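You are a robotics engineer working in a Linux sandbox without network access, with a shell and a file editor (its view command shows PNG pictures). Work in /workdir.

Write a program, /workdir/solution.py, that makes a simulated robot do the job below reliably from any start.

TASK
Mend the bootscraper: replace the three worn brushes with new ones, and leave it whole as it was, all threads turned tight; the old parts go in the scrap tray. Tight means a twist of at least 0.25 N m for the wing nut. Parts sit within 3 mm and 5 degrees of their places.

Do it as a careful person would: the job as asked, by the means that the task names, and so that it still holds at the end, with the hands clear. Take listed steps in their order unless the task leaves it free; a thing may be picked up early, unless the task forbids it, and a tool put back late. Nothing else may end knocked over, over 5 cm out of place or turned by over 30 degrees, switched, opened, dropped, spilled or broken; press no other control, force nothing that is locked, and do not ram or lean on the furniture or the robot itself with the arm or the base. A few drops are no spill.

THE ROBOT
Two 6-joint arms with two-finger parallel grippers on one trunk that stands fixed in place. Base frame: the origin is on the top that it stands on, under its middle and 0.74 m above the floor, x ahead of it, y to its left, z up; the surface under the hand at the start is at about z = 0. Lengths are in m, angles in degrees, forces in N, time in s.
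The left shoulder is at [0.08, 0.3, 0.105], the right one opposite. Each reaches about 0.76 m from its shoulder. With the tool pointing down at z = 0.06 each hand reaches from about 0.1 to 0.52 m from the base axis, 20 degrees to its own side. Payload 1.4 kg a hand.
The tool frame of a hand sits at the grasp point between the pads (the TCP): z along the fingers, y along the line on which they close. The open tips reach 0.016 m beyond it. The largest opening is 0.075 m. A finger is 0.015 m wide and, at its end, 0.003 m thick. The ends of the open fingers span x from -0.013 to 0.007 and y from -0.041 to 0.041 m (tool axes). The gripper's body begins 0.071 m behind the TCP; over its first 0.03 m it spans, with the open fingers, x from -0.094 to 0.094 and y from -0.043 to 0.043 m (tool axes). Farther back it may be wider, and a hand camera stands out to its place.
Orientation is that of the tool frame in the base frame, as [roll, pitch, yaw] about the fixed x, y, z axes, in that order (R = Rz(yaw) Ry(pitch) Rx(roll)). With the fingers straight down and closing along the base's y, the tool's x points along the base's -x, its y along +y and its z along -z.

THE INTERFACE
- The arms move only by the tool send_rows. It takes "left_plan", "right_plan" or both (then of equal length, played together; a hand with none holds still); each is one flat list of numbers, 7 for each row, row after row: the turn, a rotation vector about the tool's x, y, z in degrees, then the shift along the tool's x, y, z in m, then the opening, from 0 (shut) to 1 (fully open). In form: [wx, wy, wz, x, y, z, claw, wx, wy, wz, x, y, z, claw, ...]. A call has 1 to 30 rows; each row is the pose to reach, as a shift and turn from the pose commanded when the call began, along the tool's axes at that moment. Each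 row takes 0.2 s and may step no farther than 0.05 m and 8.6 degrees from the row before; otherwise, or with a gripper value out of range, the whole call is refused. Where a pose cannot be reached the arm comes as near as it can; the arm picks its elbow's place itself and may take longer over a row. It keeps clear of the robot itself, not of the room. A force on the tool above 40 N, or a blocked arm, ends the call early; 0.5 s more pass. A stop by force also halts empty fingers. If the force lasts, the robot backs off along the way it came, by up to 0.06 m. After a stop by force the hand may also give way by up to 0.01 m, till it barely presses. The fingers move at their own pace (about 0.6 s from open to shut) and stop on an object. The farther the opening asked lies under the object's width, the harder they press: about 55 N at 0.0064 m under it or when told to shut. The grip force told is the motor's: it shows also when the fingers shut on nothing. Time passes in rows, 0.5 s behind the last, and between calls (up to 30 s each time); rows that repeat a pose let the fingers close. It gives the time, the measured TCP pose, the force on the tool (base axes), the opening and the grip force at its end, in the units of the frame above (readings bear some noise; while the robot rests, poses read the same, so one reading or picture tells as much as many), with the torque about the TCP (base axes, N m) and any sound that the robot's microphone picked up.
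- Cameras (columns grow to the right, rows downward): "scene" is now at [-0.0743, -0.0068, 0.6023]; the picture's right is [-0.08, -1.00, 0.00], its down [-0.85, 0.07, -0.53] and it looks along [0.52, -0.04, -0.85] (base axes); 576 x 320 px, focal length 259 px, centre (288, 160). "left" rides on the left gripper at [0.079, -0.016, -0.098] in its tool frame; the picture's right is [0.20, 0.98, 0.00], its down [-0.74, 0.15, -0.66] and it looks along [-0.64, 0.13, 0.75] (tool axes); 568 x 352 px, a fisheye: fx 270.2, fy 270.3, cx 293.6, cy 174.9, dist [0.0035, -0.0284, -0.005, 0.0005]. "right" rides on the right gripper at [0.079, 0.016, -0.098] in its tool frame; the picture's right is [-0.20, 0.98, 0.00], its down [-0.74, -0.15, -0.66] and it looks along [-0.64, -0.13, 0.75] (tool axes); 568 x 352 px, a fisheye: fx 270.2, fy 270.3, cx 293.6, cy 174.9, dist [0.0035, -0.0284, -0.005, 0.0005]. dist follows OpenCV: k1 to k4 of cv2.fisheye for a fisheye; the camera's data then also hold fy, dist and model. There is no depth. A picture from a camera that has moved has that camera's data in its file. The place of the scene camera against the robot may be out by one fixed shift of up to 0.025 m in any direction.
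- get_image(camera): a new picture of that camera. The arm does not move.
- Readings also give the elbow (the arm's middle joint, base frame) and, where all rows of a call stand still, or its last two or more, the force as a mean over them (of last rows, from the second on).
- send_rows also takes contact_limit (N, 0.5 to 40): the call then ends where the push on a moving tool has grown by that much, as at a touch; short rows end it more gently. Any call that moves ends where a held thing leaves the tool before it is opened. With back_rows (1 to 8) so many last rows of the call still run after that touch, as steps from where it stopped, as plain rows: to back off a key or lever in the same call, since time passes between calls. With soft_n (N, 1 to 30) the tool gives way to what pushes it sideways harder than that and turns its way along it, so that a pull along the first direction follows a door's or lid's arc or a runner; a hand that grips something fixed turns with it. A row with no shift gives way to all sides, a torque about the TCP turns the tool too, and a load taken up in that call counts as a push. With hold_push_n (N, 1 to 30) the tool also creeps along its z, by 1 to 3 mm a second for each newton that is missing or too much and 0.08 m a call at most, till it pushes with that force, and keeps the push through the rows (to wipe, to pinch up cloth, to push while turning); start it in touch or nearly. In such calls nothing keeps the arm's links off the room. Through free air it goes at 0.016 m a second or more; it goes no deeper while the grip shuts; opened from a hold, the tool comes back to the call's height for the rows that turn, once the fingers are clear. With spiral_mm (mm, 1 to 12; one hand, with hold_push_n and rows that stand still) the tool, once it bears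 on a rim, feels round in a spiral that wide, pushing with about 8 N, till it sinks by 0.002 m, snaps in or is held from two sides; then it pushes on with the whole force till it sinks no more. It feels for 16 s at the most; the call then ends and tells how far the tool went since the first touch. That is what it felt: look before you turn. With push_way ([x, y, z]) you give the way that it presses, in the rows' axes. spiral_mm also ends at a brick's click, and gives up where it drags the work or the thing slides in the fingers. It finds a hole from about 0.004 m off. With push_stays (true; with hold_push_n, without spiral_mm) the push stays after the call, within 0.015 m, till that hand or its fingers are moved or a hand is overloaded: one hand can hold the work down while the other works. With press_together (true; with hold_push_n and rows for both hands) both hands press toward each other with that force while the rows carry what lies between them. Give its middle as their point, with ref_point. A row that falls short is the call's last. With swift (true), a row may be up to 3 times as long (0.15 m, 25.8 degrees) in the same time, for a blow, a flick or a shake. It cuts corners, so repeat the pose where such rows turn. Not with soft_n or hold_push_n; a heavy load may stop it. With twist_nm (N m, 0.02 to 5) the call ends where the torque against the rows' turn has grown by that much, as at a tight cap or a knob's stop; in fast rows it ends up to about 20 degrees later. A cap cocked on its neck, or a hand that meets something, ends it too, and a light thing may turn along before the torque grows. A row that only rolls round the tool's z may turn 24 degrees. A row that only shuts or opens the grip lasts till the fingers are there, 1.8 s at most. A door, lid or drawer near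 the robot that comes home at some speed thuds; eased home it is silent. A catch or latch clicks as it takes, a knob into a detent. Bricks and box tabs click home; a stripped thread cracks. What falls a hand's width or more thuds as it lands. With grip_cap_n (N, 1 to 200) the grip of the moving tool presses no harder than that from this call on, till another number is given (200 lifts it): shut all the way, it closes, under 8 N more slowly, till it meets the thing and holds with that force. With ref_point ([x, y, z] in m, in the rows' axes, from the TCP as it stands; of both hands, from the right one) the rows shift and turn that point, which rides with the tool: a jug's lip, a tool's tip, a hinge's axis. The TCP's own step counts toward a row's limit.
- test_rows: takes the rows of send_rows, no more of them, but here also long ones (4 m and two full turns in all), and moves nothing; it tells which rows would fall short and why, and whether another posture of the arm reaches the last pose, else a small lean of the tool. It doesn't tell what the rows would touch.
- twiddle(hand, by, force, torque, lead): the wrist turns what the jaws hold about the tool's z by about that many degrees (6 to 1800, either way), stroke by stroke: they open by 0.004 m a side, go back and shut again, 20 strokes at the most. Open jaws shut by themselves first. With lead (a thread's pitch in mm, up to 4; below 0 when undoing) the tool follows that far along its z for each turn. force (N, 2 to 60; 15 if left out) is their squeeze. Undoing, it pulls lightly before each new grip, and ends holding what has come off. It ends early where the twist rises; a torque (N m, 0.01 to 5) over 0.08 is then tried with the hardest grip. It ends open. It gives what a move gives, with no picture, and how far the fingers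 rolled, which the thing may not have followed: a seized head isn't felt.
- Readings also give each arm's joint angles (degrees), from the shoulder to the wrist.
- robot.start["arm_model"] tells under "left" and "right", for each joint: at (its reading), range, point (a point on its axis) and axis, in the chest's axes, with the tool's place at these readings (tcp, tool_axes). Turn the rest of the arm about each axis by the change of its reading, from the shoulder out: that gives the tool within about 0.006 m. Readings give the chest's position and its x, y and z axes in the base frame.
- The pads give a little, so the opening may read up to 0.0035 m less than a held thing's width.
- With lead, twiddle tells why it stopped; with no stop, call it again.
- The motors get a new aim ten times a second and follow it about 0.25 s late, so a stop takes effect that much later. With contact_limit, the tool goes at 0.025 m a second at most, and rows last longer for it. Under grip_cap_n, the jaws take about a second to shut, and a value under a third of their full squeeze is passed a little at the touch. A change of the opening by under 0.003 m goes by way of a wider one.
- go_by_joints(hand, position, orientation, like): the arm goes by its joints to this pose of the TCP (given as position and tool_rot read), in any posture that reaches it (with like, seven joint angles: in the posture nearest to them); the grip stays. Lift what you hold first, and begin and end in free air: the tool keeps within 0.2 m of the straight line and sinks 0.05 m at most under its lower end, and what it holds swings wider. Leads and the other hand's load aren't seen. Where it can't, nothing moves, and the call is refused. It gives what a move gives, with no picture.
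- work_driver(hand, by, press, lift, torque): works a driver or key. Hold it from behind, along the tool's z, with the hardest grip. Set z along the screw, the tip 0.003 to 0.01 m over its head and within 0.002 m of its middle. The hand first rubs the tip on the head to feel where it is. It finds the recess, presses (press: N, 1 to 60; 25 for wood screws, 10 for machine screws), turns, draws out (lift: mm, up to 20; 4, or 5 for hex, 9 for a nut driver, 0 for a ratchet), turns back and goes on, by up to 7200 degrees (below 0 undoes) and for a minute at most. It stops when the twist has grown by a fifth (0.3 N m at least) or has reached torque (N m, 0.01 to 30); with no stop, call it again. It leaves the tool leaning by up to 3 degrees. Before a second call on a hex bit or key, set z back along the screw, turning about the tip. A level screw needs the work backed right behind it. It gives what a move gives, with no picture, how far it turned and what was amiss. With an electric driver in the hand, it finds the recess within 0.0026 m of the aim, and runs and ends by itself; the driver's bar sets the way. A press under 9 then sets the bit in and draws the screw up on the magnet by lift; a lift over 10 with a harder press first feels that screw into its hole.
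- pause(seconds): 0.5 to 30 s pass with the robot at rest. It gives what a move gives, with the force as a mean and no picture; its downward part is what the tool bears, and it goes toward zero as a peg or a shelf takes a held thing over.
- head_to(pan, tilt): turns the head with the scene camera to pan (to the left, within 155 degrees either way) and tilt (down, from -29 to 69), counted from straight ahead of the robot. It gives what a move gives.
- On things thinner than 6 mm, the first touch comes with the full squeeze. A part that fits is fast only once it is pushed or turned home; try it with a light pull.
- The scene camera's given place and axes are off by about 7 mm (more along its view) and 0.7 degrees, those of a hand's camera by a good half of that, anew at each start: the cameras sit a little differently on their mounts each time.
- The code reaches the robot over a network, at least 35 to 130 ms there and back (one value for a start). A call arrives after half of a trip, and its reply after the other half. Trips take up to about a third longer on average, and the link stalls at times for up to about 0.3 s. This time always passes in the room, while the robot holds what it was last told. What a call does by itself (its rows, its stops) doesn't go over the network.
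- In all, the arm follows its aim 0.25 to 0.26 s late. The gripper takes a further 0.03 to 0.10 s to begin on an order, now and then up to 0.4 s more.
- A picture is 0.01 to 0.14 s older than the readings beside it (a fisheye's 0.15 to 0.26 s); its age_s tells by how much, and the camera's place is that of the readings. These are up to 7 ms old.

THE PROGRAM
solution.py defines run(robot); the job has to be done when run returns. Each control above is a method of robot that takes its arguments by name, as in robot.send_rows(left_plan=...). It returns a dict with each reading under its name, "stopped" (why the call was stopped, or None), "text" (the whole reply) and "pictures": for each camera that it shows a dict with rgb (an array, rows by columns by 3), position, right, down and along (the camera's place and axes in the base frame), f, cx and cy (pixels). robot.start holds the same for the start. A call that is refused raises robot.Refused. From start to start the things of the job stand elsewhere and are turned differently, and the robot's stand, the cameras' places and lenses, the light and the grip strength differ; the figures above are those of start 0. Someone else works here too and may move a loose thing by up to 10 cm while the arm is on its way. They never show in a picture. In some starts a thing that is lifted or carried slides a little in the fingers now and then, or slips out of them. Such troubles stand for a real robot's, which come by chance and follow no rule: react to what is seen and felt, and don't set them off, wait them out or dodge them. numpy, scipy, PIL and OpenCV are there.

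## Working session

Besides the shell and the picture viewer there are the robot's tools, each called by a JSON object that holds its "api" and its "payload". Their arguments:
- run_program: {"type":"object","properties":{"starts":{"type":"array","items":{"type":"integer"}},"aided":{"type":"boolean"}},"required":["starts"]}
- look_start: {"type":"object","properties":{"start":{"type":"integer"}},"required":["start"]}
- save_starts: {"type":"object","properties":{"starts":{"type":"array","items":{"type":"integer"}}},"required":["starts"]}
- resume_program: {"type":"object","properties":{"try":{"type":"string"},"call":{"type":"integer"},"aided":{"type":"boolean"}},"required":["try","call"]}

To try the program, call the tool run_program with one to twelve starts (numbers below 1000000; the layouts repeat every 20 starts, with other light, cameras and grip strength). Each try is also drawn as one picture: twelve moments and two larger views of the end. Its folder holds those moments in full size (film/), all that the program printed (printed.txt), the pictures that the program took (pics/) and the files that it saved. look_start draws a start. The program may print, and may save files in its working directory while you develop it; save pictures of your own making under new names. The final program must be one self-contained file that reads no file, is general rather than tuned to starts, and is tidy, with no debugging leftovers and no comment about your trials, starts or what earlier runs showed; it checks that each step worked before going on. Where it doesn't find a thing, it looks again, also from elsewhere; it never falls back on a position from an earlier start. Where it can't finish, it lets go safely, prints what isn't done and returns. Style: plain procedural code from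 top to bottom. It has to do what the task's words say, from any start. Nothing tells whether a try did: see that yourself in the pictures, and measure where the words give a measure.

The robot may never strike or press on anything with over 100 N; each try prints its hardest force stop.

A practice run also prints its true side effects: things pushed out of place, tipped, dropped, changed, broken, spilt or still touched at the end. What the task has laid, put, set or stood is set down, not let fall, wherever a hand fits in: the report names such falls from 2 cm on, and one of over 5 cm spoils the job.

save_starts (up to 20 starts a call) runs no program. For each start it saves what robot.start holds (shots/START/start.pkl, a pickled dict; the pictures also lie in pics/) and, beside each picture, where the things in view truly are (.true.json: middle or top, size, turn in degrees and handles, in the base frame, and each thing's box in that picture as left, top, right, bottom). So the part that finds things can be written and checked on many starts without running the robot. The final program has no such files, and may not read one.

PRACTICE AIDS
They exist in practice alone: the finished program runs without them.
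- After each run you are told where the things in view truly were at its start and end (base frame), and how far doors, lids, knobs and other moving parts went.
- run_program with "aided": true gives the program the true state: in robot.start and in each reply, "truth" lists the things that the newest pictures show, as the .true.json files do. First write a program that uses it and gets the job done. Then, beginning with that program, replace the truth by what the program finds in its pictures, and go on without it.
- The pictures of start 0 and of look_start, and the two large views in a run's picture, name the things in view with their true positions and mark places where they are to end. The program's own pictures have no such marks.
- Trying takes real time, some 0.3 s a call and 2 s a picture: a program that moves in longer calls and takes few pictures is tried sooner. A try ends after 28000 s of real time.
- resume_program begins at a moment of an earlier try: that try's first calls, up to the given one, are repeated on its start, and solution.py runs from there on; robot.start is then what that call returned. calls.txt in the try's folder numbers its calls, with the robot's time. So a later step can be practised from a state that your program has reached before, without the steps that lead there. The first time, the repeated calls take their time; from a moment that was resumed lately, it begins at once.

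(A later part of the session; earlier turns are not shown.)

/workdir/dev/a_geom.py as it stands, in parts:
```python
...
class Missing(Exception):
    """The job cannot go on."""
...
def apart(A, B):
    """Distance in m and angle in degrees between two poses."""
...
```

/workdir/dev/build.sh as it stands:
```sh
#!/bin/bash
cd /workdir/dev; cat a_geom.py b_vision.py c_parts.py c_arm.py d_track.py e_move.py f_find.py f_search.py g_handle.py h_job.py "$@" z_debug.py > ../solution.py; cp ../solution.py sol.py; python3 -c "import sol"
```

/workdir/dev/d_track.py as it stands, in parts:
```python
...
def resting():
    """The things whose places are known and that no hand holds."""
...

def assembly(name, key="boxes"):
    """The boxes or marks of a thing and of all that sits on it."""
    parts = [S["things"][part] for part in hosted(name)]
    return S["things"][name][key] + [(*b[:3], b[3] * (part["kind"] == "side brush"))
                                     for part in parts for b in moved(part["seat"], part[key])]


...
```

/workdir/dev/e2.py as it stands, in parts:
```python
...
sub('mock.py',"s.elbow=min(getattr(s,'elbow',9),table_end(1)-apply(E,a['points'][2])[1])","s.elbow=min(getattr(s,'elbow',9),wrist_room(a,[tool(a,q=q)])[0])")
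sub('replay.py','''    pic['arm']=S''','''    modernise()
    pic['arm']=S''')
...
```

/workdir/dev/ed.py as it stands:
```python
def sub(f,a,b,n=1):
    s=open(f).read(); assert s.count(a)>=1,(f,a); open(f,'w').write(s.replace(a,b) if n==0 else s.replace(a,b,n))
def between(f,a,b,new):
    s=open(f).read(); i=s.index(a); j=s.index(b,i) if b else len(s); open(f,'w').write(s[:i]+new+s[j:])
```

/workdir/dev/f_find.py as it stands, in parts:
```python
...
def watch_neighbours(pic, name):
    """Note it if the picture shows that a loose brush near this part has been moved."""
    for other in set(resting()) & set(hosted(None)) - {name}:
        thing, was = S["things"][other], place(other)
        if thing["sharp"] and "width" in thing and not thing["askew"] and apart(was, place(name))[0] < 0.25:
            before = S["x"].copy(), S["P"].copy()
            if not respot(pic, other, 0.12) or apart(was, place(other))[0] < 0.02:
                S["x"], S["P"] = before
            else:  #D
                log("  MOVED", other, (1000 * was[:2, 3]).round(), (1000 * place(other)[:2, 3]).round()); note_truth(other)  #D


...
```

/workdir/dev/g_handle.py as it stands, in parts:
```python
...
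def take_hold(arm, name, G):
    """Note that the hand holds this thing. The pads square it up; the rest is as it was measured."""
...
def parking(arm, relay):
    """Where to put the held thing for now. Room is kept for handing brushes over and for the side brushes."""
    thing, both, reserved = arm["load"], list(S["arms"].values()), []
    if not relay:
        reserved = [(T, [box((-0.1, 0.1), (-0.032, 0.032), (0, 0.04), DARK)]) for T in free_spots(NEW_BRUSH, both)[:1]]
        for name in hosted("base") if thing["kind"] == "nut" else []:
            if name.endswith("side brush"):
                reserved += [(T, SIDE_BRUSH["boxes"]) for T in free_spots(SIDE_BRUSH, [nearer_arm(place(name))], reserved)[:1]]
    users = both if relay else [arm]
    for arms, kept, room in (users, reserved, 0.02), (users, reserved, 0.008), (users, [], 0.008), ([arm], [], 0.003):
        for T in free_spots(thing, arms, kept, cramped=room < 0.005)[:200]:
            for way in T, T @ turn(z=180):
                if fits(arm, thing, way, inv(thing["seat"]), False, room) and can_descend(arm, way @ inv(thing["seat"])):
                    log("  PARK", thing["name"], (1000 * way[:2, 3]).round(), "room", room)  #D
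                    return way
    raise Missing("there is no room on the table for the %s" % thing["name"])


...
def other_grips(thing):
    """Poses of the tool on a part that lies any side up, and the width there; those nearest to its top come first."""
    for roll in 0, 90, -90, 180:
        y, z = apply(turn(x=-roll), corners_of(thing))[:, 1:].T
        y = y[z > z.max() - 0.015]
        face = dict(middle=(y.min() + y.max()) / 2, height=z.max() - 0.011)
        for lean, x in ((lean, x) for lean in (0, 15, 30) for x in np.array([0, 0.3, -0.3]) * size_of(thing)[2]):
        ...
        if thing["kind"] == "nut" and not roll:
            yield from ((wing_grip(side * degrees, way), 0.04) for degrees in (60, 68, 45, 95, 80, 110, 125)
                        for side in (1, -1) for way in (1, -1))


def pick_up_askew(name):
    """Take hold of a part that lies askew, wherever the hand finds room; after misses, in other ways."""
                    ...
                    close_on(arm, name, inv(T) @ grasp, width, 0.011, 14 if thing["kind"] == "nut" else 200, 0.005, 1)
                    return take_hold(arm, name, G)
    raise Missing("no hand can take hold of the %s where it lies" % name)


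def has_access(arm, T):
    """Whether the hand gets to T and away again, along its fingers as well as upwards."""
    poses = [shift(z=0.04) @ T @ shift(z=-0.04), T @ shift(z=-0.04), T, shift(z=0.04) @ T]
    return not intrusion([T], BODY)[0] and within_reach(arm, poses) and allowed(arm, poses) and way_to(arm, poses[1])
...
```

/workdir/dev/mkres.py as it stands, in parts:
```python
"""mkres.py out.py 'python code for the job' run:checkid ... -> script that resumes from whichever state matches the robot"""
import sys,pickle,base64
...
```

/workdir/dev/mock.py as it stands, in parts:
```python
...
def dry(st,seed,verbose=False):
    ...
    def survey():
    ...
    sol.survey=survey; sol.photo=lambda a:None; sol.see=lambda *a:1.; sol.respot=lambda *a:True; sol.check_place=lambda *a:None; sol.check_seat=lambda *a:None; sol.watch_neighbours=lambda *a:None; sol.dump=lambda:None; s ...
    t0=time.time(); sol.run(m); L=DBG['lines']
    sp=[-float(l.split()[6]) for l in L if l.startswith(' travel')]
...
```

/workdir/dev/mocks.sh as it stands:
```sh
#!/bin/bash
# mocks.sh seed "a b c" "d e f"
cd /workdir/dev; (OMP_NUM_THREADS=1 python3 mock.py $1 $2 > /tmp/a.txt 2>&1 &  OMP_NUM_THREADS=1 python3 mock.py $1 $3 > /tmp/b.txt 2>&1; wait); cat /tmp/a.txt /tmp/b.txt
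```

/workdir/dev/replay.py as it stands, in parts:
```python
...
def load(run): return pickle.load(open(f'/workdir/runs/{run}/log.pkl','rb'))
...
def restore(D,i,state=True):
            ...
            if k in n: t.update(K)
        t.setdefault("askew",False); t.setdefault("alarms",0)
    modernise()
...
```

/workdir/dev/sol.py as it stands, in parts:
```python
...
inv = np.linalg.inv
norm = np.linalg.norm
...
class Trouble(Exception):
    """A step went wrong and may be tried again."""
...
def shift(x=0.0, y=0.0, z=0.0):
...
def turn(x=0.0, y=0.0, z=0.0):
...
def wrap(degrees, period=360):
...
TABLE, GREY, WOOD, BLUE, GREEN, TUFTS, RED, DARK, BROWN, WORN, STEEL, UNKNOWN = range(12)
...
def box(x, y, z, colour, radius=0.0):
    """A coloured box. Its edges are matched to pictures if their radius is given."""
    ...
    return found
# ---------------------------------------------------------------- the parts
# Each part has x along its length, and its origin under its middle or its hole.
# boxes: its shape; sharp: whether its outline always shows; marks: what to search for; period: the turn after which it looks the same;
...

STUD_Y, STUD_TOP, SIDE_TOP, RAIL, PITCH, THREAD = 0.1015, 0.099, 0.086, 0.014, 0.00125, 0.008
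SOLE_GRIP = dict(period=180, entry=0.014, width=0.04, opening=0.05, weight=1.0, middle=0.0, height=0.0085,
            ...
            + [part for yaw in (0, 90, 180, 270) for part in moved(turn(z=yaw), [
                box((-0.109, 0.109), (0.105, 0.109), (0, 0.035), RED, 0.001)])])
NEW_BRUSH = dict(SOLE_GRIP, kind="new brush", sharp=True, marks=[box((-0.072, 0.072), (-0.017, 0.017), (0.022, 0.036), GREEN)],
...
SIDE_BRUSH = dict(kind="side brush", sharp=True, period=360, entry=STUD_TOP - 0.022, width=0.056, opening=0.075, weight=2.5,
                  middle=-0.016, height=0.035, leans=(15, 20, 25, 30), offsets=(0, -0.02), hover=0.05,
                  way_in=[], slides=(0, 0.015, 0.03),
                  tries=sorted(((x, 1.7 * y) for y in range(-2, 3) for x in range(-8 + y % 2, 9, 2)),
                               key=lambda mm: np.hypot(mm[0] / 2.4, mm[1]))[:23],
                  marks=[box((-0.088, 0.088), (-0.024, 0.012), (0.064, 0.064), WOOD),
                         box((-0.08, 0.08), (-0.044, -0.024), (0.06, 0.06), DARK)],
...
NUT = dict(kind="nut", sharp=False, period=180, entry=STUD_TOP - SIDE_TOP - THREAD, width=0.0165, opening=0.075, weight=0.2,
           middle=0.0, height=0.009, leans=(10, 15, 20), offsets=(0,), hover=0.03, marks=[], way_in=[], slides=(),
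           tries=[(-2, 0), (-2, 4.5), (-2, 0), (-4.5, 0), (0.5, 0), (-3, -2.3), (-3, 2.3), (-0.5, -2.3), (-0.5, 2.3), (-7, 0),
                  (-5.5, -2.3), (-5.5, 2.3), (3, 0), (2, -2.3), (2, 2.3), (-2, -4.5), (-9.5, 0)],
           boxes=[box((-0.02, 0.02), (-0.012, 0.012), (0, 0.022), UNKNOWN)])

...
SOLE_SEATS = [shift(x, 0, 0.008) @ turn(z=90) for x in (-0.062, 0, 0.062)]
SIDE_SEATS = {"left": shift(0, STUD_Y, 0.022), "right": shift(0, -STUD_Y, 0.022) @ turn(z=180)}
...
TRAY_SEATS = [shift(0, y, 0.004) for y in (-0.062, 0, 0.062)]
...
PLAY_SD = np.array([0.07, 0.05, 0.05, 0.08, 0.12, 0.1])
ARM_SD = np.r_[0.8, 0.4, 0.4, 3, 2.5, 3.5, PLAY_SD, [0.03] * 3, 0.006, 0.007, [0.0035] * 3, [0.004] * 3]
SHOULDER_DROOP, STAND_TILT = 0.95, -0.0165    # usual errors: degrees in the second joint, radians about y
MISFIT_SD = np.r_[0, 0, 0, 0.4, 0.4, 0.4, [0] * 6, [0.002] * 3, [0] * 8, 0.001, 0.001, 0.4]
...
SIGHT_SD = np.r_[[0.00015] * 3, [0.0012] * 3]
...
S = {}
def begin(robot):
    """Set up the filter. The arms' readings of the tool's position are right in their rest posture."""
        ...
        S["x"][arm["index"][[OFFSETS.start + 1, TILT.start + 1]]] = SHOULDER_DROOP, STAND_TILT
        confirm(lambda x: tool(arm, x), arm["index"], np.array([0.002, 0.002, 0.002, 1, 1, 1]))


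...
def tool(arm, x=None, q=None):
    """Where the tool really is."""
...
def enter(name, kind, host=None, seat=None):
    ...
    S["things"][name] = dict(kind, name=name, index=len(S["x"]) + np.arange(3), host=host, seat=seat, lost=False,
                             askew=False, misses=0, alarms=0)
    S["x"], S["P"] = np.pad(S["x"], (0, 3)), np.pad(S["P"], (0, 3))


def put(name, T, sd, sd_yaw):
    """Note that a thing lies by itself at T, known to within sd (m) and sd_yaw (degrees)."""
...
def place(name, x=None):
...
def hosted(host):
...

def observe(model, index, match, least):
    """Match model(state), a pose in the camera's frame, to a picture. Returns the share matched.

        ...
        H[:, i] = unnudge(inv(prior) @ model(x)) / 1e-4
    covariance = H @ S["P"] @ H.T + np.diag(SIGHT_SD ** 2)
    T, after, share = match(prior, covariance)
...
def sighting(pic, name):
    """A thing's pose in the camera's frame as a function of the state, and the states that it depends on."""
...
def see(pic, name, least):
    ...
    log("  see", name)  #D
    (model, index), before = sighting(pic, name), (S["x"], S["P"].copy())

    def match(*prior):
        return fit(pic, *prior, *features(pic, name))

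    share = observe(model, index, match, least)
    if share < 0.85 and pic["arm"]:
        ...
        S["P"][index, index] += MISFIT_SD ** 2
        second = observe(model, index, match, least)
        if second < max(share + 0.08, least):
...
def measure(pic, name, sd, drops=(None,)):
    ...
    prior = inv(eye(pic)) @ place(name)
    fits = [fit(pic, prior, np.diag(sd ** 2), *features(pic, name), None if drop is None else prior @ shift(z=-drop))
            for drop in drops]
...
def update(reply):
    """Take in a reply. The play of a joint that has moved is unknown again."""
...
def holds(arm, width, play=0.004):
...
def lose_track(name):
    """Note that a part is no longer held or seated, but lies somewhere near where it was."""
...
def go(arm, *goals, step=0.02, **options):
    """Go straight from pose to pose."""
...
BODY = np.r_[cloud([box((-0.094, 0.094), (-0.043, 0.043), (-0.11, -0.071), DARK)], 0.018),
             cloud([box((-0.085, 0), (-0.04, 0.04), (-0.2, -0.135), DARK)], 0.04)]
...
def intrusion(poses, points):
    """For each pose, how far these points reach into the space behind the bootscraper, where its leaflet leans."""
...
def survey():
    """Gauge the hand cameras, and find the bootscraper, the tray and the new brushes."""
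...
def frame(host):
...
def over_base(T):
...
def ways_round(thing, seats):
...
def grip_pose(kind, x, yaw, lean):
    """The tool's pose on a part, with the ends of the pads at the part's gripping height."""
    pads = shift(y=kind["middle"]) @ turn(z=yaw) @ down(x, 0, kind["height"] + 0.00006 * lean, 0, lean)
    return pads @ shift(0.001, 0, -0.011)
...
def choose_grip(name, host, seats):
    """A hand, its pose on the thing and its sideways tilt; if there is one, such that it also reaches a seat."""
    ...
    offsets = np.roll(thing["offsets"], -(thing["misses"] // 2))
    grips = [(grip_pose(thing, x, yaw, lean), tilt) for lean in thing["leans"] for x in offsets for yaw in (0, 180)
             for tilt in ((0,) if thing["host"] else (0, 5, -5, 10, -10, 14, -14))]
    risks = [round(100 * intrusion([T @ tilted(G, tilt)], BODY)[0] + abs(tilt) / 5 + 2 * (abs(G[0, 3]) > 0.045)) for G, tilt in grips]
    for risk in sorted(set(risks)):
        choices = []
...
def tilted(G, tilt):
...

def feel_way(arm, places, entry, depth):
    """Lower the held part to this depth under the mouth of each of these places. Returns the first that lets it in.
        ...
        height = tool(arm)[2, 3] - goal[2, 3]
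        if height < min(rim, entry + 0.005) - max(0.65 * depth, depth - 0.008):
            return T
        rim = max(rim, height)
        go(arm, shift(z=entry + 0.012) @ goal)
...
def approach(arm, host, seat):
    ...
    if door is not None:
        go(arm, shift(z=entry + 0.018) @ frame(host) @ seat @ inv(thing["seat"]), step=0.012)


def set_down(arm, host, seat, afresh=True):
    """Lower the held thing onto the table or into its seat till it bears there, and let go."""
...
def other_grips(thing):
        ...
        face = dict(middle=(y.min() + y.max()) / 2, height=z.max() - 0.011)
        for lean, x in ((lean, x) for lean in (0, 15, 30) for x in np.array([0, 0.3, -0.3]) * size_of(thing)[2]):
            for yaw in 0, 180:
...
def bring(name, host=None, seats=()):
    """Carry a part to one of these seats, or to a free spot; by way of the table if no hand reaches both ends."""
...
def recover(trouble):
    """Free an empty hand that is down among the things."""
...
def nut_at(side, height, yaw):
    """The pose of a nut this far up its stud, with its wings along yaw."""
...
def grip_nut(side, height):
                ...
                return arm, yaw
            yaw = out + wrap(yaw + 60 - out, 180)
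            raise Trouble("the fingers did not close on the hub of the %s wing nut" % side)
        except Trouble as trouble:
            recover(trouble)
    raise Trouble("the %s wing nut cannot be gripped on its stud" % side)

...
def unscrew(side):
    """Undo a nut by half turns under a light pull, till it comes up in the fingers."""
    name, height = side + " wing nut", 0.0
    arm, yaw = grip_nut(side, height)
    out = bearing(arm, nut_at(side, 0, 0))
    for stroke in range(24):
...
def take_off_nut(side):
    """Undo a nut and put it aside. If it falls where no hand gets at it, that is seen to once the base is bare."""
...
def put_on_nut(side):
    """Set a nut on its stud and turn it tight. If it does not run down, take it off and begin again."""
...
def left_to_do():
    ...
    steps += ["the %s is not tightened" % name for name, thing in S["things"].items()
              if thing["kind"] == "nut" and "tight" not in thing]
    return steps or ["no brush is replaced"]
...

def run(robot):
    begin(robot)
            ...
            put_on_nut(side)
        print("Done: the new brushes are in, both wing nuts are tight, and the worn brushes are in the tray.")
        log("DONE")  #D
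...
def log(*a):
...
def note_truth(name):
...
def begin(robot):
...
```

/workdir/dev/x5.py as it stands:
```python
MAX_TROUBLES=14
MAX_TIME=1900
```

```bash
cd /workdir/dev; mkdir -p old/v10; cp [a-h]_*.py old/v10/ 2>/dev/null; cat > e7.py <<'E'
from ed import *
# calibration
sub('d_track.py','ARM_SD = np.r_[0.8, 0.4, 0.4,','ARM_SD = np.r_[0.8, 0.2, 0.25,')
sub('d_track.py','SHOULDER_DROOP, STAND_TILT = 0.95,','SHOULDER_DROOP, STAND_TILT = 1.0,')
sub('d_track.py','np.array([0.002, 0.002, 0.002, 1, 1, 1])','np.array([0.002, 0.002, 0.004, 1, 1, 1])')
sub('d_track.py','def observe(model, index, match, least):','def observe(model, index, match, least, sd=SIGHT_SD):')
sub('d_track.py','np.diag(SIGHT_SD ** 2)','np.diag(sd ** 2)')
sub('d_track.py','''    (model, index), before = sighting(pic, name), (S["x"], S["P"].copy())
''','''    (model, index), before = sighting(pic, name), (S["x"], S["P"].copy())
    sd = SIGHT_SD * (12 if name == "tray" else 1)
''')
sub('d_track.py','share = observe(model, index, match, least)','share = observe(model, index, match, least, sd)')
sub('d_track.py','second = observe(model, index, match, least)','second = observe(model, index, match, least, sd)')
sub('c_parts.py','box((-0.109, 0.109), (0.105, 0.109), (0, 0.035), RED, 0.001)','box((-0.11, 0.11), (0.106, 0.11), (0, 0.035), RED, 0.001)')
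sub('d_track.py','askew=False, misses=0, alarms=0)','askew=False, tight=False, misses=0, alarms=0)')
# nut tries
between('c_parts.py','           tries=[(-2, 0), (-2, 4.5)','           boxes=[box((-0.02, 0.02), (-0.012','''           tries=[(x - 2, y) for x, y in honeycomb(2.6, 2)[:19]],
''')
between('c_parts.py','                  tries=sorted(((x, 1.7 * y)','                  marks=[box((-0.088, 0.088), (-0.024, 0.012), (0.064','''                  tries=honeycomb(2, 2.4)[:23],
''')
sub('c_parts.py','''# ---------------------------------------------------------------- the parts
''','''def honeycomb(spacing, stretch):
    """Evenly spread points, in the order of ever wider ellipses that are this much longer in x."""
    points = [(spacing * (i + j % 2 / 2), 0.85 * spacing * j) for j in range(-2, 3) for i in range(-4, 5)]
    return sorted(points, key=lambda point: np.hypot(point[0] / stretch, point[1]))


# ---------------------------------------------------------------- the parts
''')
# grips leaning the other way
sub('g_handle.py','kind["height"] + 0.00006 * lean','kind["height"] + 0.00006 * abs(lean)')
between('g_handle.py','    grips = [(grip_pose(thing, x, yaw, lean), tilt)','    for risk in sorted(set(risks)):','''    grips, risks = [], []
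    for lean in thing["leans"] + (() if thing["host"] else (-12, -25)):
        for G in (grip_pose(thing, x, yaw, lean) for x in offsets for yaw in (0, 180)):
            for tilt in (0,) if thing["host"] else (0, 5, -5, 10, -10, 14, -14):
                awkward = abs(tilt) / 5 + 2 * (abs(G[0, 3]) > 0.045) + max(-lean, 0) / 2
                grips.append((G, tilt))
                risks.append(round(100 * intrusion([T @ tilted(G, tilt)], BODY)[0] + awkward))
''')
sub('g_handle.py','for lean in (0, 15, 30) for x in np.array','for lean in (0, 15, 30, -20) for x in np.array')
# the nut on its stud
sub('g_handle.py','''        if height < min(rim, entry + 0.005) - max(0.65 * depth, depth - 0.008):
            return T
''','''        if height < min(rim, entry + 0.005) - max(0.65 * depth, depth - 0.008) and (arm["load"]["kind"] != "nut" or is_borne(arm, goal)):
            return T
''')
sub('g_handle.py','''def feel_way(arm, places''','''def gauge_nut(arm, T):
    """Touch the side brush with the held nut, a little way from T, to learn how low it hangs in the fingers.

    One that hangs lower than it seemed to lie is also farther along the camera's line of sight."""
    touch = place("base") @ shift(-0.035, 0, -THREAD) @ inv(place("base")) @ T @ inv(arm["load"]["seat"])
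    go(arm, shift(z=0.03) @ touch, shift(z=0.01) @ touch, step=0.012)
    note_truth(arm["load"]["name"])  #D
    go(arm, shift(z=-0.005) @ touch, step=0.005, press=1)
    lower = tool(arm)[2, 3] - touch[2, 3]
    log("  gauged %.1f" % (1000 * lower))  #D
    arm["load"]["seat"] = shift(-0.7 * lower, 0, 1.1 * lower) @ arm["load"]["seat"]
    go(arm, shift(z=0.027) @ tool(arm), shift(z=0.02) @ T @ inv(arm["load"]["seat"]), step=0.012)


def is_borne(arm, goal):
    """Whether the thread bears the held nut at goal. One that has slid off beside its stud sinks on."""
    go(arm, shift(z=-0.007) @ goal, step=0.005, press=1)
    log("  borne %.1f" % (1000 * (tool(arm)[2, 3] - goal[2, 3])))  #D
    return tool(arm)[2, 3] > goal[2, 3] - 0.0045


def feel_way(arm, places''')
sub('g_handle.py','''        go(arm, shift(z=entry + 0.018) @ frame(host) @ seat @ inv(thing["seat"]), step=0.012)
''','''        go(arm, shift(z=entry + 0.018) @ frame(host) @ seat @ inv(thing["seat"]), step=0.012)
    if host and thing["kind"] == "nut":
        gauge_nut(arm, frame(host) @ seat)
''')
sub('h_job.py','''            yaw = out + wrap(yaw + 60 - out, 180)
            raise Trouble("the fingers did not close on the hub of the %s wing nut" % side)
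        except Trouble as trouble:
            recover(trouble)
''','''            if height and holds(arm, STUD_WIDTH, 0.002):
                lose_track(side + " wing nut")
                break
            yaw = out + wrap(yaw + 60 - out, 180)
            raise Trouble("the fingers did not close on the hub of the %s wing nut" % side)
        except Trouble as trouble:
            recover(trouble)
''')
sub('c_parts.py','STUD_Y, STUD_TOP, SIDE_TOP, RAIL, PITCH, THREAD = 0.1015, 0.099, 0.086, 0.014, 0.00125, 0.008','STUD_Y, STUD_TOP, STUD_WIDTH, PITCH, THREAD, SIDE_TOP, RAIL = 0.1015, 0.099, 0.0095, 0.00125, 0.008, 0.086, 0.014')
sub('h_job.py','''    name, height = side + " wing nut", 0.0
''','''    name, height = side + " wing nut", 0.0
    S["things"][name]["tight"] = False
''')
sub('h_job.py','and "tight" not in thing]','and not thing["tight"]]')
between('h_job.py','def run(robot):','        print("Done:','''def take_off_sides():
    for side in "right", "left":
        if side + " wing nut" in hosted("base"):
            take_off_nut(side)
        if side + " side brush" in hosted("base"):
            bring(side + " side brush")


def assemble():
    """Fetch what has fallen, and put the new brushes, the side brushes and the nuts on the bare base."""
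    for name in [name for name, thing in S["things"].items() if thing["lost"]]:
        bring(name)
    for seat in SOLE_SEATS[::-1]:
        loose = [name for name in hosted(None) if name.startswith("new brush")]
        bring(min(loose, key=lambda name: norm(place(name)[:2, 3])), "base", [seat])
    for side in "left", "right":
        bring(side + " side brush", "base", [SIDE_SEATS[side]])
        put_on_nut(side)


def assemble_again(why):
    """If a nut has fallen in among the brushes, take them all off to get at it, and begin again."""
    fallen = [name for name in hosted(None) if S["things"][name]["kind"] == "nut" and over_base(place(name))]
    if not fallen or any(arm["load"] for arm in S["arms"].values()):
        raise why
    recover(why)
    for name in fallen:
        lose_track(name)
    take_off_sides()
    for name in hosted("base"):
        bring(name)
    assemble()


def run(robot):
    begin(robot)
    try:
        survey()
        take_off_sides()
        for k, seat in enumerate(TRAY_SEATS):
            bring("worn brush %d" % (k + 1), "tray", [seat])
        try:
            assemble()
        except Missing as why:
            assemble_again(why)
''')
sub('replay.py','t.setdefault("askew",False);','t.setdefault("askew",False); t.setdefault("tight",False);')
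sub('mkres.py','t.setdefault("askew",False);','t.setdefault("askew",False); t.setdefault("tight",False);')
E
python3 e7.py && ./build.sh x5.py && python3 -c "
import sol,numpy as np
print(np.round(sol.NUT['tries'],1).tolist()); print(np.round(sol.SIDE_BRUSH['tries'],1).tolist())
print([(x, round(1.7 * y,1)) for x,y in sorted(((x, y) for y in range(-2, 3) for x in range(-8 + y % 2, 9, 2)), key=lambda mm: np.hypot(mm[0] / 2.4, 1.7*mm[1]))[:23]])"; tail -5 b_vision.py
```

```text
[[-2.0, 0.0], [-4.6, 0.0], [0.6, 0.0], [-3.3, -2.2], [-0.7, -2.2], [-3.3, 2.2], [-0.7, 2.2], [-7.2, 0.0], [3.2, 0.0], [-5.9, -2.2], [1.9, -2.2], [-5.9, 2.2], [1.9, 2.2], [-9.8, 0.0], [5.8, 0.0], [-8.5, -2.2], [4.5, -2.2], [-8.5, 2.2], [4.5, 2.2]]
[[0.0, 0.0], [-2.0, 0.0], [2.0, 0.0], [-4.0, 0.0], [4.0, 0.0], [-1.0, -1.7], [1.0, -1.7], [-1.0, 1.7], [1.0, 1.7], [-3.0, -1.7], [3.0, -1.7], [-3.0, 1.7], [3.0, 1.7], [-6.0, 0.0], [6.0, 0.0], [-5.0, -1.7], [5.0, -1.7], [-5.0, 1.7], [5.0, 1.7], [-8.0, 0.0], [8.0, 0.0], [-7.0, -1.7], [7.0, -1.7]]
[(0, 0.0), (-2, 0.0), (2, 0.0), (-4, 0.0), (4, 0.0), (-1, -1.7), (1, -1.7), (-1, 1.7), (1, 1.7), (-3, -1.7), (3, -1.7), (-3, 1.7), (3, 1.7), (-6, 0.0), (6, 0.0), (-5, -1.7), (5, -1.7), (-5, 1.7), (5, 1.7), (-8, 0.0), (8, 0.0), (-7, -1.7), (7, -1.7)]
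        poses = [shift(x[i], y[i], z) @ turn(z=yaw) for yaw in range(-90, 90, 4)]
        tips = [apply(inv(pic["camera"]) @ T, [(0.0155, 0, 0.021), (-0.0155, 0, 0.021)]) for T in poses]
        found.append((score[i], poses[sample(tint, np.array([pixels(pic, X) for X in tips])).sum(1).argmax()]))
        score[np.hypot(x - x[i], y - y[i]) < 0.02] = 0
    return found
```

```bash
cd /workdir/dev; cat > e8.py <<'E'
from ed import *
sub('c_parts.py','honeycomb(2.6, 2)[:19]','honeycomb(2.6, 1.6)[:21]')
sub('mock.py',"    t0=time.time(); sol.run(m);","""    def gauge(a,T):
        seat=a['load']['seat']; gauge_nut(a,T); a['load']['seat']=seat
    sol.gauge_nut=gauge; sol.is_borne=lambda a,g: is_borne(a,g) or True
    if os.environ.get('REDO'):
        def twice():
            assemble(); log('REDO'); take_off_sides()
            for name in hosted('base'): sol.bring(name)
            assemble()
        sol.assemble=twice
    t0=time.time(); sol.run(m);""")
sub('mock.py','import sol\n','import sol,os\n')
E
python3 e8.py; ./build.sh x5.py; cat > /tmp/t_near.py <<'E'
from replay import *
D=load('020_start103'); restore(D,len(D['pics'])-1)
sol.can_descend=lambda *a:True; sol.go_home=lambda a:None
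a=S['arms']['left']; sh=a['points'][0]; n='left wing nut'; S['things'][n].update(askew=False,misses=0,lost=False)
seats=ways_round(NUT,[inv(place("base")) @ nut_at('left', THREAD, 20)])
for r in (0.09,0.10,0.11,0.12,0.13,0.15,0.17):
  for b in (0,30,70):
    row=[]
    for yaw in range(0,180,30):
        put(n,shift(*sh[:2])@turn(z=b)@shift(r)@turn(z=yaw),.001,1)
        try: arm,G,tilt=choose_grip(n,'base',seats); row.append('%3.0f/%3d'%(np.degrees(np.arcsin(-G[2,0]*-1)),tilt))
        except Trouble: row.append('   -   ')
    print(r,b,' '.join(row))
E
time PYTHONPATH=.:$PYTHONPATH python3 /tmp/t_near.py
```

```text
0.09 0    -       -       -       -       -       -   
0.09 30    -       -       -       -       -       -   
0.09 70    -       -       -       -       -       -   
0.1 0    -       -       -       -       -       -   
0.1 30    -       -       -       -       -       -   
0.1 70    -       -       -       -       -       -   
0.11 0    -       -       -    -10/-10  25/ 10    -   
0.11 30    -       -       -     12/ 14    -       -   
0.11 70    -       -     12/-14  12/-14  12/ 14    -   
0.12 0    -       -    -10/-10 -10/ -5 -10/ 10    -   
0.12 30    -       -    -10/-14 -10/-14 -10/ 14    -   
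0.12 70  25/  5  25/-10 -10/-14 -10/-14 -10/ 14    -   
0.13 0    -     25/  5 -10/ -5 -10/  0 -10/  5    -   
0.13 30    -       -    -10/-10  12/  0    -       -   
0.13 70  25/  5  25/ -5 -10/-14 -10/-14 -10/ 14  12/ 14
0.15 0    -     12/  5 -10/  0 -10/  0 -10/  0    -   
0.15 30    -       -    -15/  0 -20/ 10    -       -   
0.15 70  12/  0  12/  0 -10/-10 -10/-10 -10/  0  12/  0
0.17 0    -    -10/-10 -15/  0 -10/  5 -10/ -5 -10/ 10
0.17 30    -    -15/-10 -20/  5    -       -       -   
0.17 70  12/  5  12/  0 -10/  0 -10/  0 -10/  0 -10/  5
real	0m23.182s
user	0m23.255s
sys	0m0.100s
```

```bash
cd /workdir/dev; nproc; time REDO=1 ./mocks.sh 3 "3 4 0" "12 15 5" | cut -c1-900
```

```text
2
Done: the new brushes are in, both wing nuts are tight, and the worn brushes are in the tray.
start 3 t 1136 cpu 84 leaf 36 elbow 2 q2 34 lack [-1.0, -1.0, -0.0] close [3, 4, 5] | rs:l15 ls:l15 wb:l10 wb:r10 wb:l20 wb:l10 nb:l10 nb:l10 nb:l10/10 ls:l15 lw:l10 rs:l15 rw:l10 rs:l15 ls:l15 nb:l10 nb:l10 nb:l10 nb:l10 nb:l10 nb:l10 ls:l15 lw:l10 rs:l15 rw:l10 rw(20,18) rs(24,50) lw(4,58) ls(12,68) wb(18,0) rw(32,40) rs(18,54) lw(6,56) ls(26,56) nb(42,48) nb(8,68) nb(20,18)! []
Done: the new brushes are in, both wing nuts are tight, and the worn brushes are in the tray.
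start 4 t 1156 cpu 80 leaf 18 elbow 21 q2 40 lack [-0.0, -0.0, -0.0] close [] | rs:l15 ls:l15 wb:r10 wb:r20 wb:l10 wb:r10 nb:l10 nb:l10 nb:l10/-5 ls:l15 lw:l10 rs:l15 rw:r15 rs:l15 ls:l15 nb:l10 nb:l10 nb:r10 nb:r10 nb:l10 nb:l10 nb:l10 ls:l15 lw:l10 rs:l15 rw:r15 rw(20,-18) rs(12,56) lw(20,18) ls(36,54) wb(18,0) rw(20,-18) rs(24,50) lw(12,50) ls(32,34) nb(36,54) nb(8,56) nb(32,-40) nb(18,0) []
Done: the new brushes are in, both wing nuts are tight, and the worn brushes are in the tray.
start 0 t 1190 cpu 96 leaf 36 elbow -0 q2 41 lack [-0.0, -0.0, -0.0] close [2, 3, 3] | rs:r15 ls:r15 wb:r10 wb:r10 wb:r10 nb:l10 nb:r10 nb:l10 nb:r10 nb:l20 ls:r15 lw:r15 rs:r15 rw:r10 rs:r15 ls:r15 nb:r10 nb:l30 nb:l20 nb:r10 nb:l10 nb:r10 nb:l20 ls:r15 lw:r15 rs:r15 rw:r10 rw(30,-60) rs(18,-54) lw(22,-20) ls(6,-56) nb(18,0) nb(18,0) rw(20,-18) rs(18,-54) lw(32,-60) ls(6,-56) nb(12,-4)! nb(32,22) nb(34,32) nb(18,0) []
Done: the new brushes are in, both wing nuts are tight, and the worn brushes are in the tray.
start 12 t 1123 cpu 79 leaf 43 elbow 24 q2 41 lack [-0.0, -0.0, -0.0] close [] | rs:l15 ls:l15 wb:r10 wb:r20 wb:l10 wb:r10 nb:l10 nb:l10 nb:l10 ls:l15 lw:l10 rs:l15 rw:r15 rs:l15 ls:l15 nb:l10 nb:l10 nb:l10 nb:l10 nb:l10 nb:l10 ls:l15 lw:l10 rs:l15 rw:r15 rw(20,-18) rs(12,56) lw(30,30) ls(34,58) wb(18,0) rw(20,-18) rs(24,50) lw(12,50) ls(32,34) nb(36,54) nb(8,56) nb(20,14)! []
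Done: the new brushes are in, both wing nuts are tight, and the worn brushes are in the tray.
start 15 t 1142 cpu 91 leaf 25 elbow 29 q2 41 lack [-0.0, -0.0, -0.0] close [6, 6] | rs:r15 ls:l15 wb:r10 wb:r10 wb:r10 nb:l10 nb:r10 nb:r10 nb:l30 ls:l15 lw:r10 rs:r15 rw:r10 rs:r15 ls:l15 nb:l30 nb:l20 nb:l10 nb:r10 nb:l20 nb:l10 ls:l15 lw:r10 rs:r15 rw:r10 rw(6,-56) rs(14,-56) lw(18,-16) ls(32,34) nb(18,0)! rw(6,-56) rs(14,-56) lw(18,-16) ls(32,22) nb(32,34) nb(34,10) nb(44,36)! []
Done: the new brushes are in, both wing nuts are tight, and the worn brushes are in the tray.
start 5 t 1137 cpu 75 leaf 32 elbow 1 q2 41 lack [-0.0, -0.0, -0.0] close [] | rs:r15 ls:l15 wb:r10 wb:r10 wb:r10 nb:l10 nb:r10 nb:l10 nb:l10 ls:l15 lw:l10 rs:r15 rw:r10 rs:r15 ls:l15 nb:r10 nb:r10 nb:l10 nb:r10 nb:l10 nb:r10 ls:l15 lw:l10 rs:r15 rw:r10 rw(16,-46) rs(12,-56) lw(36,34) ls(28,46) nb(18,0)! rw(16,-46) rs(12,-56) lw(32,38) ls(32,22) nb(36,-54) nb(14,-4)! nb(40,22) []
real	4m20.241s
user	8m19.628s
sys	0m2.288s
```

```bash
cd /workdir/dev; python3 - <<'E'
from ed import *
sub('g_handle.py','(60, 68, 45, 95, 80, 110, 125)','(60, 68, 45, 95, 80, 110, 125, 15)')
E
./build.sh x5.py; cat > /tmp/t_near.py <<'E'
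from replay import *
D=load('020_start103'); restore(D,len(D['pics'])-1)
sol.can_descend=lambda *a:True; sol.go_home=lambda a:None; sol.allowed=lambda *a:True; sol.travel=lambda *a:None; sol.close_on=lambda *a:None; sol.take_hold=lambda a,n,G:G
a=S['arms']['left']; sh=a['points'][0]; n='left wing nut'; S['things'][n].update(askew=False,misses=0,lost=False)
seats=ways_round(NUT,[inv(place("base")) @ nut_at('left', THREAD, 20)])
for r in (0.10,0.11,0.13,0.15,0.17):
  for b in (0,30,70):
    row=[]
    for yaw in range(0,180,30):
        put(n,shift(*sh[:2])@turn(z=b)@shift(r)@turn(z=yaw),.001,1)
        try: arm,G,tilt=choose_grip(n,'base',seats); row.append('%3.0f/%3d'%(np.degrees(np.arcsin(-G[2,0]*-1)),tilt))
        except Trouble:
            try: G=pick_up_askew(n); row.append('  wing ' if abs(G[0,1])>.9 else ' askew ')
            except Missing: row.append('   -   ')
    print(r,b,' '.join(row),flush=True)
E
time PYTHONPATH=.:$PYTHONPATH python3 /tmp/t_near.py
```

```text
0.1 0    -       -       -       -       -       -   
0.1 30    -       -       -       -       -       -   
0.1 70    -       -       -       -       -       -   
0.11 0   wing     -       -    -10/-10  25/ 10    -   
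0.11 30    -       -     askew   12/ 14    -      wing 
0.11 70   wing     -     12/-14  12/-14  12/ 14    -   
0.13 0   wing   25/  5 -10/ -5 -10/  0 -10/  5   wing 
0.13 30    -       -    -10/-10  12/  0  askew    wing 
0.13 70  25/  5  25/ -5 -10/-14 -10/-14 -10/ 14  12/ 14
0.15 0   wing   12/  5 -10/  0 -10/  0 -10/  0   wing 
0.15 30    -     askew  -15/  0 -20/ 10  askew    wing 
0.15 70  12/  0  12/  0 -10/-10 -10/-10 -10/  0  12/  0
0.17 0  askew  -10/-10 -15/  0 -10/  5 -10/ -5 -10/ 10
0.17 30   wing  -15/-10 -20/  5  askew     -      wing 
0.17 70  12/  5  12/  0 -10/  0 -10/  0 -10/  0 -10/  5
real	2m37.454s
user	2m37.530s
sys	0m0.068s
```

```bash
cd /workdir/dev; cat > e9.py <<'E'
from ed import *
sub('g_handle.py','''                    return take_hold(arm, name, G)
    raise Missing("no hand can take hold of the %s where it lies" % name)
''','''                    return take_hold(arm, name, G)
    near = {other: apart(place(other), T)[0] for other in loose_parts() if not S["things"][other]["askew"]}
    if over_base(T) or min(near.values(), default=1) > 0.22:
        raise Missing("no hand can take hold of the %s where it lies" % name)
    bring(min(near, key=near.get))
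    raise Trouble("the %s was hemmed in" % name)
''')
sub('g_handle.py','''    thing, both, reserved = arm["load"], list(S["arms"].values()), []
    if not relay:
        reserved = [(T,''','''    thing, both = arm["load"], list(S["arms"].values())
    reserved = [(shift(*place(name)[:2, 3]), [box((-0.13, 0.13), (-0.13, 0.13), (0, 0.04), DARK)])
                for name in loose_parts() if S["things"][name]["askew"]]
    if not relay:
        reserved += [(T,''')
sub('g_handle.py','Room is kept for handing brushes over and for the side brushes.','Room is kept round fallen parts, for handing brushes over and for the side brushes.')
sub('d_track.py','''def assembly(name''','''def loose_parts():
    """The parts that lie by themselves at known places."""
    return [name for name in resting() if not S["things"][name]["host"] and "width" in S["things"][name]]


def assembly(name''')
sub('f_find.py','''    for other in set(resting()) & set(hosted(None)) - {name}:
        thing, was = S["things"][other], place(other)
        if thing["sharp"] and "width" in thing and not thing["askew"] and''','''    for other in loose_parts():
        thing, was = S["things"][other], place(other)
        if other != name and thing["sharp"] and not thing["askew"] and''')
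E
python3 e9.py; ./build.sh x5.py; grep -n "def apart" -A5 a_geom.py; ./mocks.sh 4 "3" "12" | cut -c1-400
```

```text
90:def apart(A, B):
91-    """Distance in m and angle in degrees between two poses."""
92-    return norm(A[:3, 3] - B[:3, 3]), np.degrees(norm(rotvec(A[:3, :3].T @ B[:3, :3])))
93-
Done: the new brushes are in, both wing nuts are tight, and the worn brushes are in the tray.
start 3 t 603 cpu 44 leaf 36 elbow 14 q2 34 lack [-0.0, -0.0, -0.0] close [3, 4, 5] | rs:l15 ls:l15 wb:l10 wb:r10 wb:l20 wb:l10 nb:l10 nb:l10 nb:l10/10 ls:l15 lw:l10 rs:l15 rw:l10 rw(20,18) rs(24,50) lw(4,58) ls(12,68) wb(18,0) []
Done: the new brushes are in, both wing nuts are tight, and the worn brushes are in the tray.
start 12 t 579 cpu 41 leaf 43 elbow 37 q2 41 lack [-3.0, -0.0, -0.0] close [] | rs:r20 ls:l15 wb:r10 wb:r20 wb:l10 wb:r10 nb:l20 nb:l10 nb:l10 ls:l15 lw:l10 rs:r20 rw:r15 rw(20,-18) rs(32,-40) lw(30,30) ls(12,56) wb(18,0) []
```

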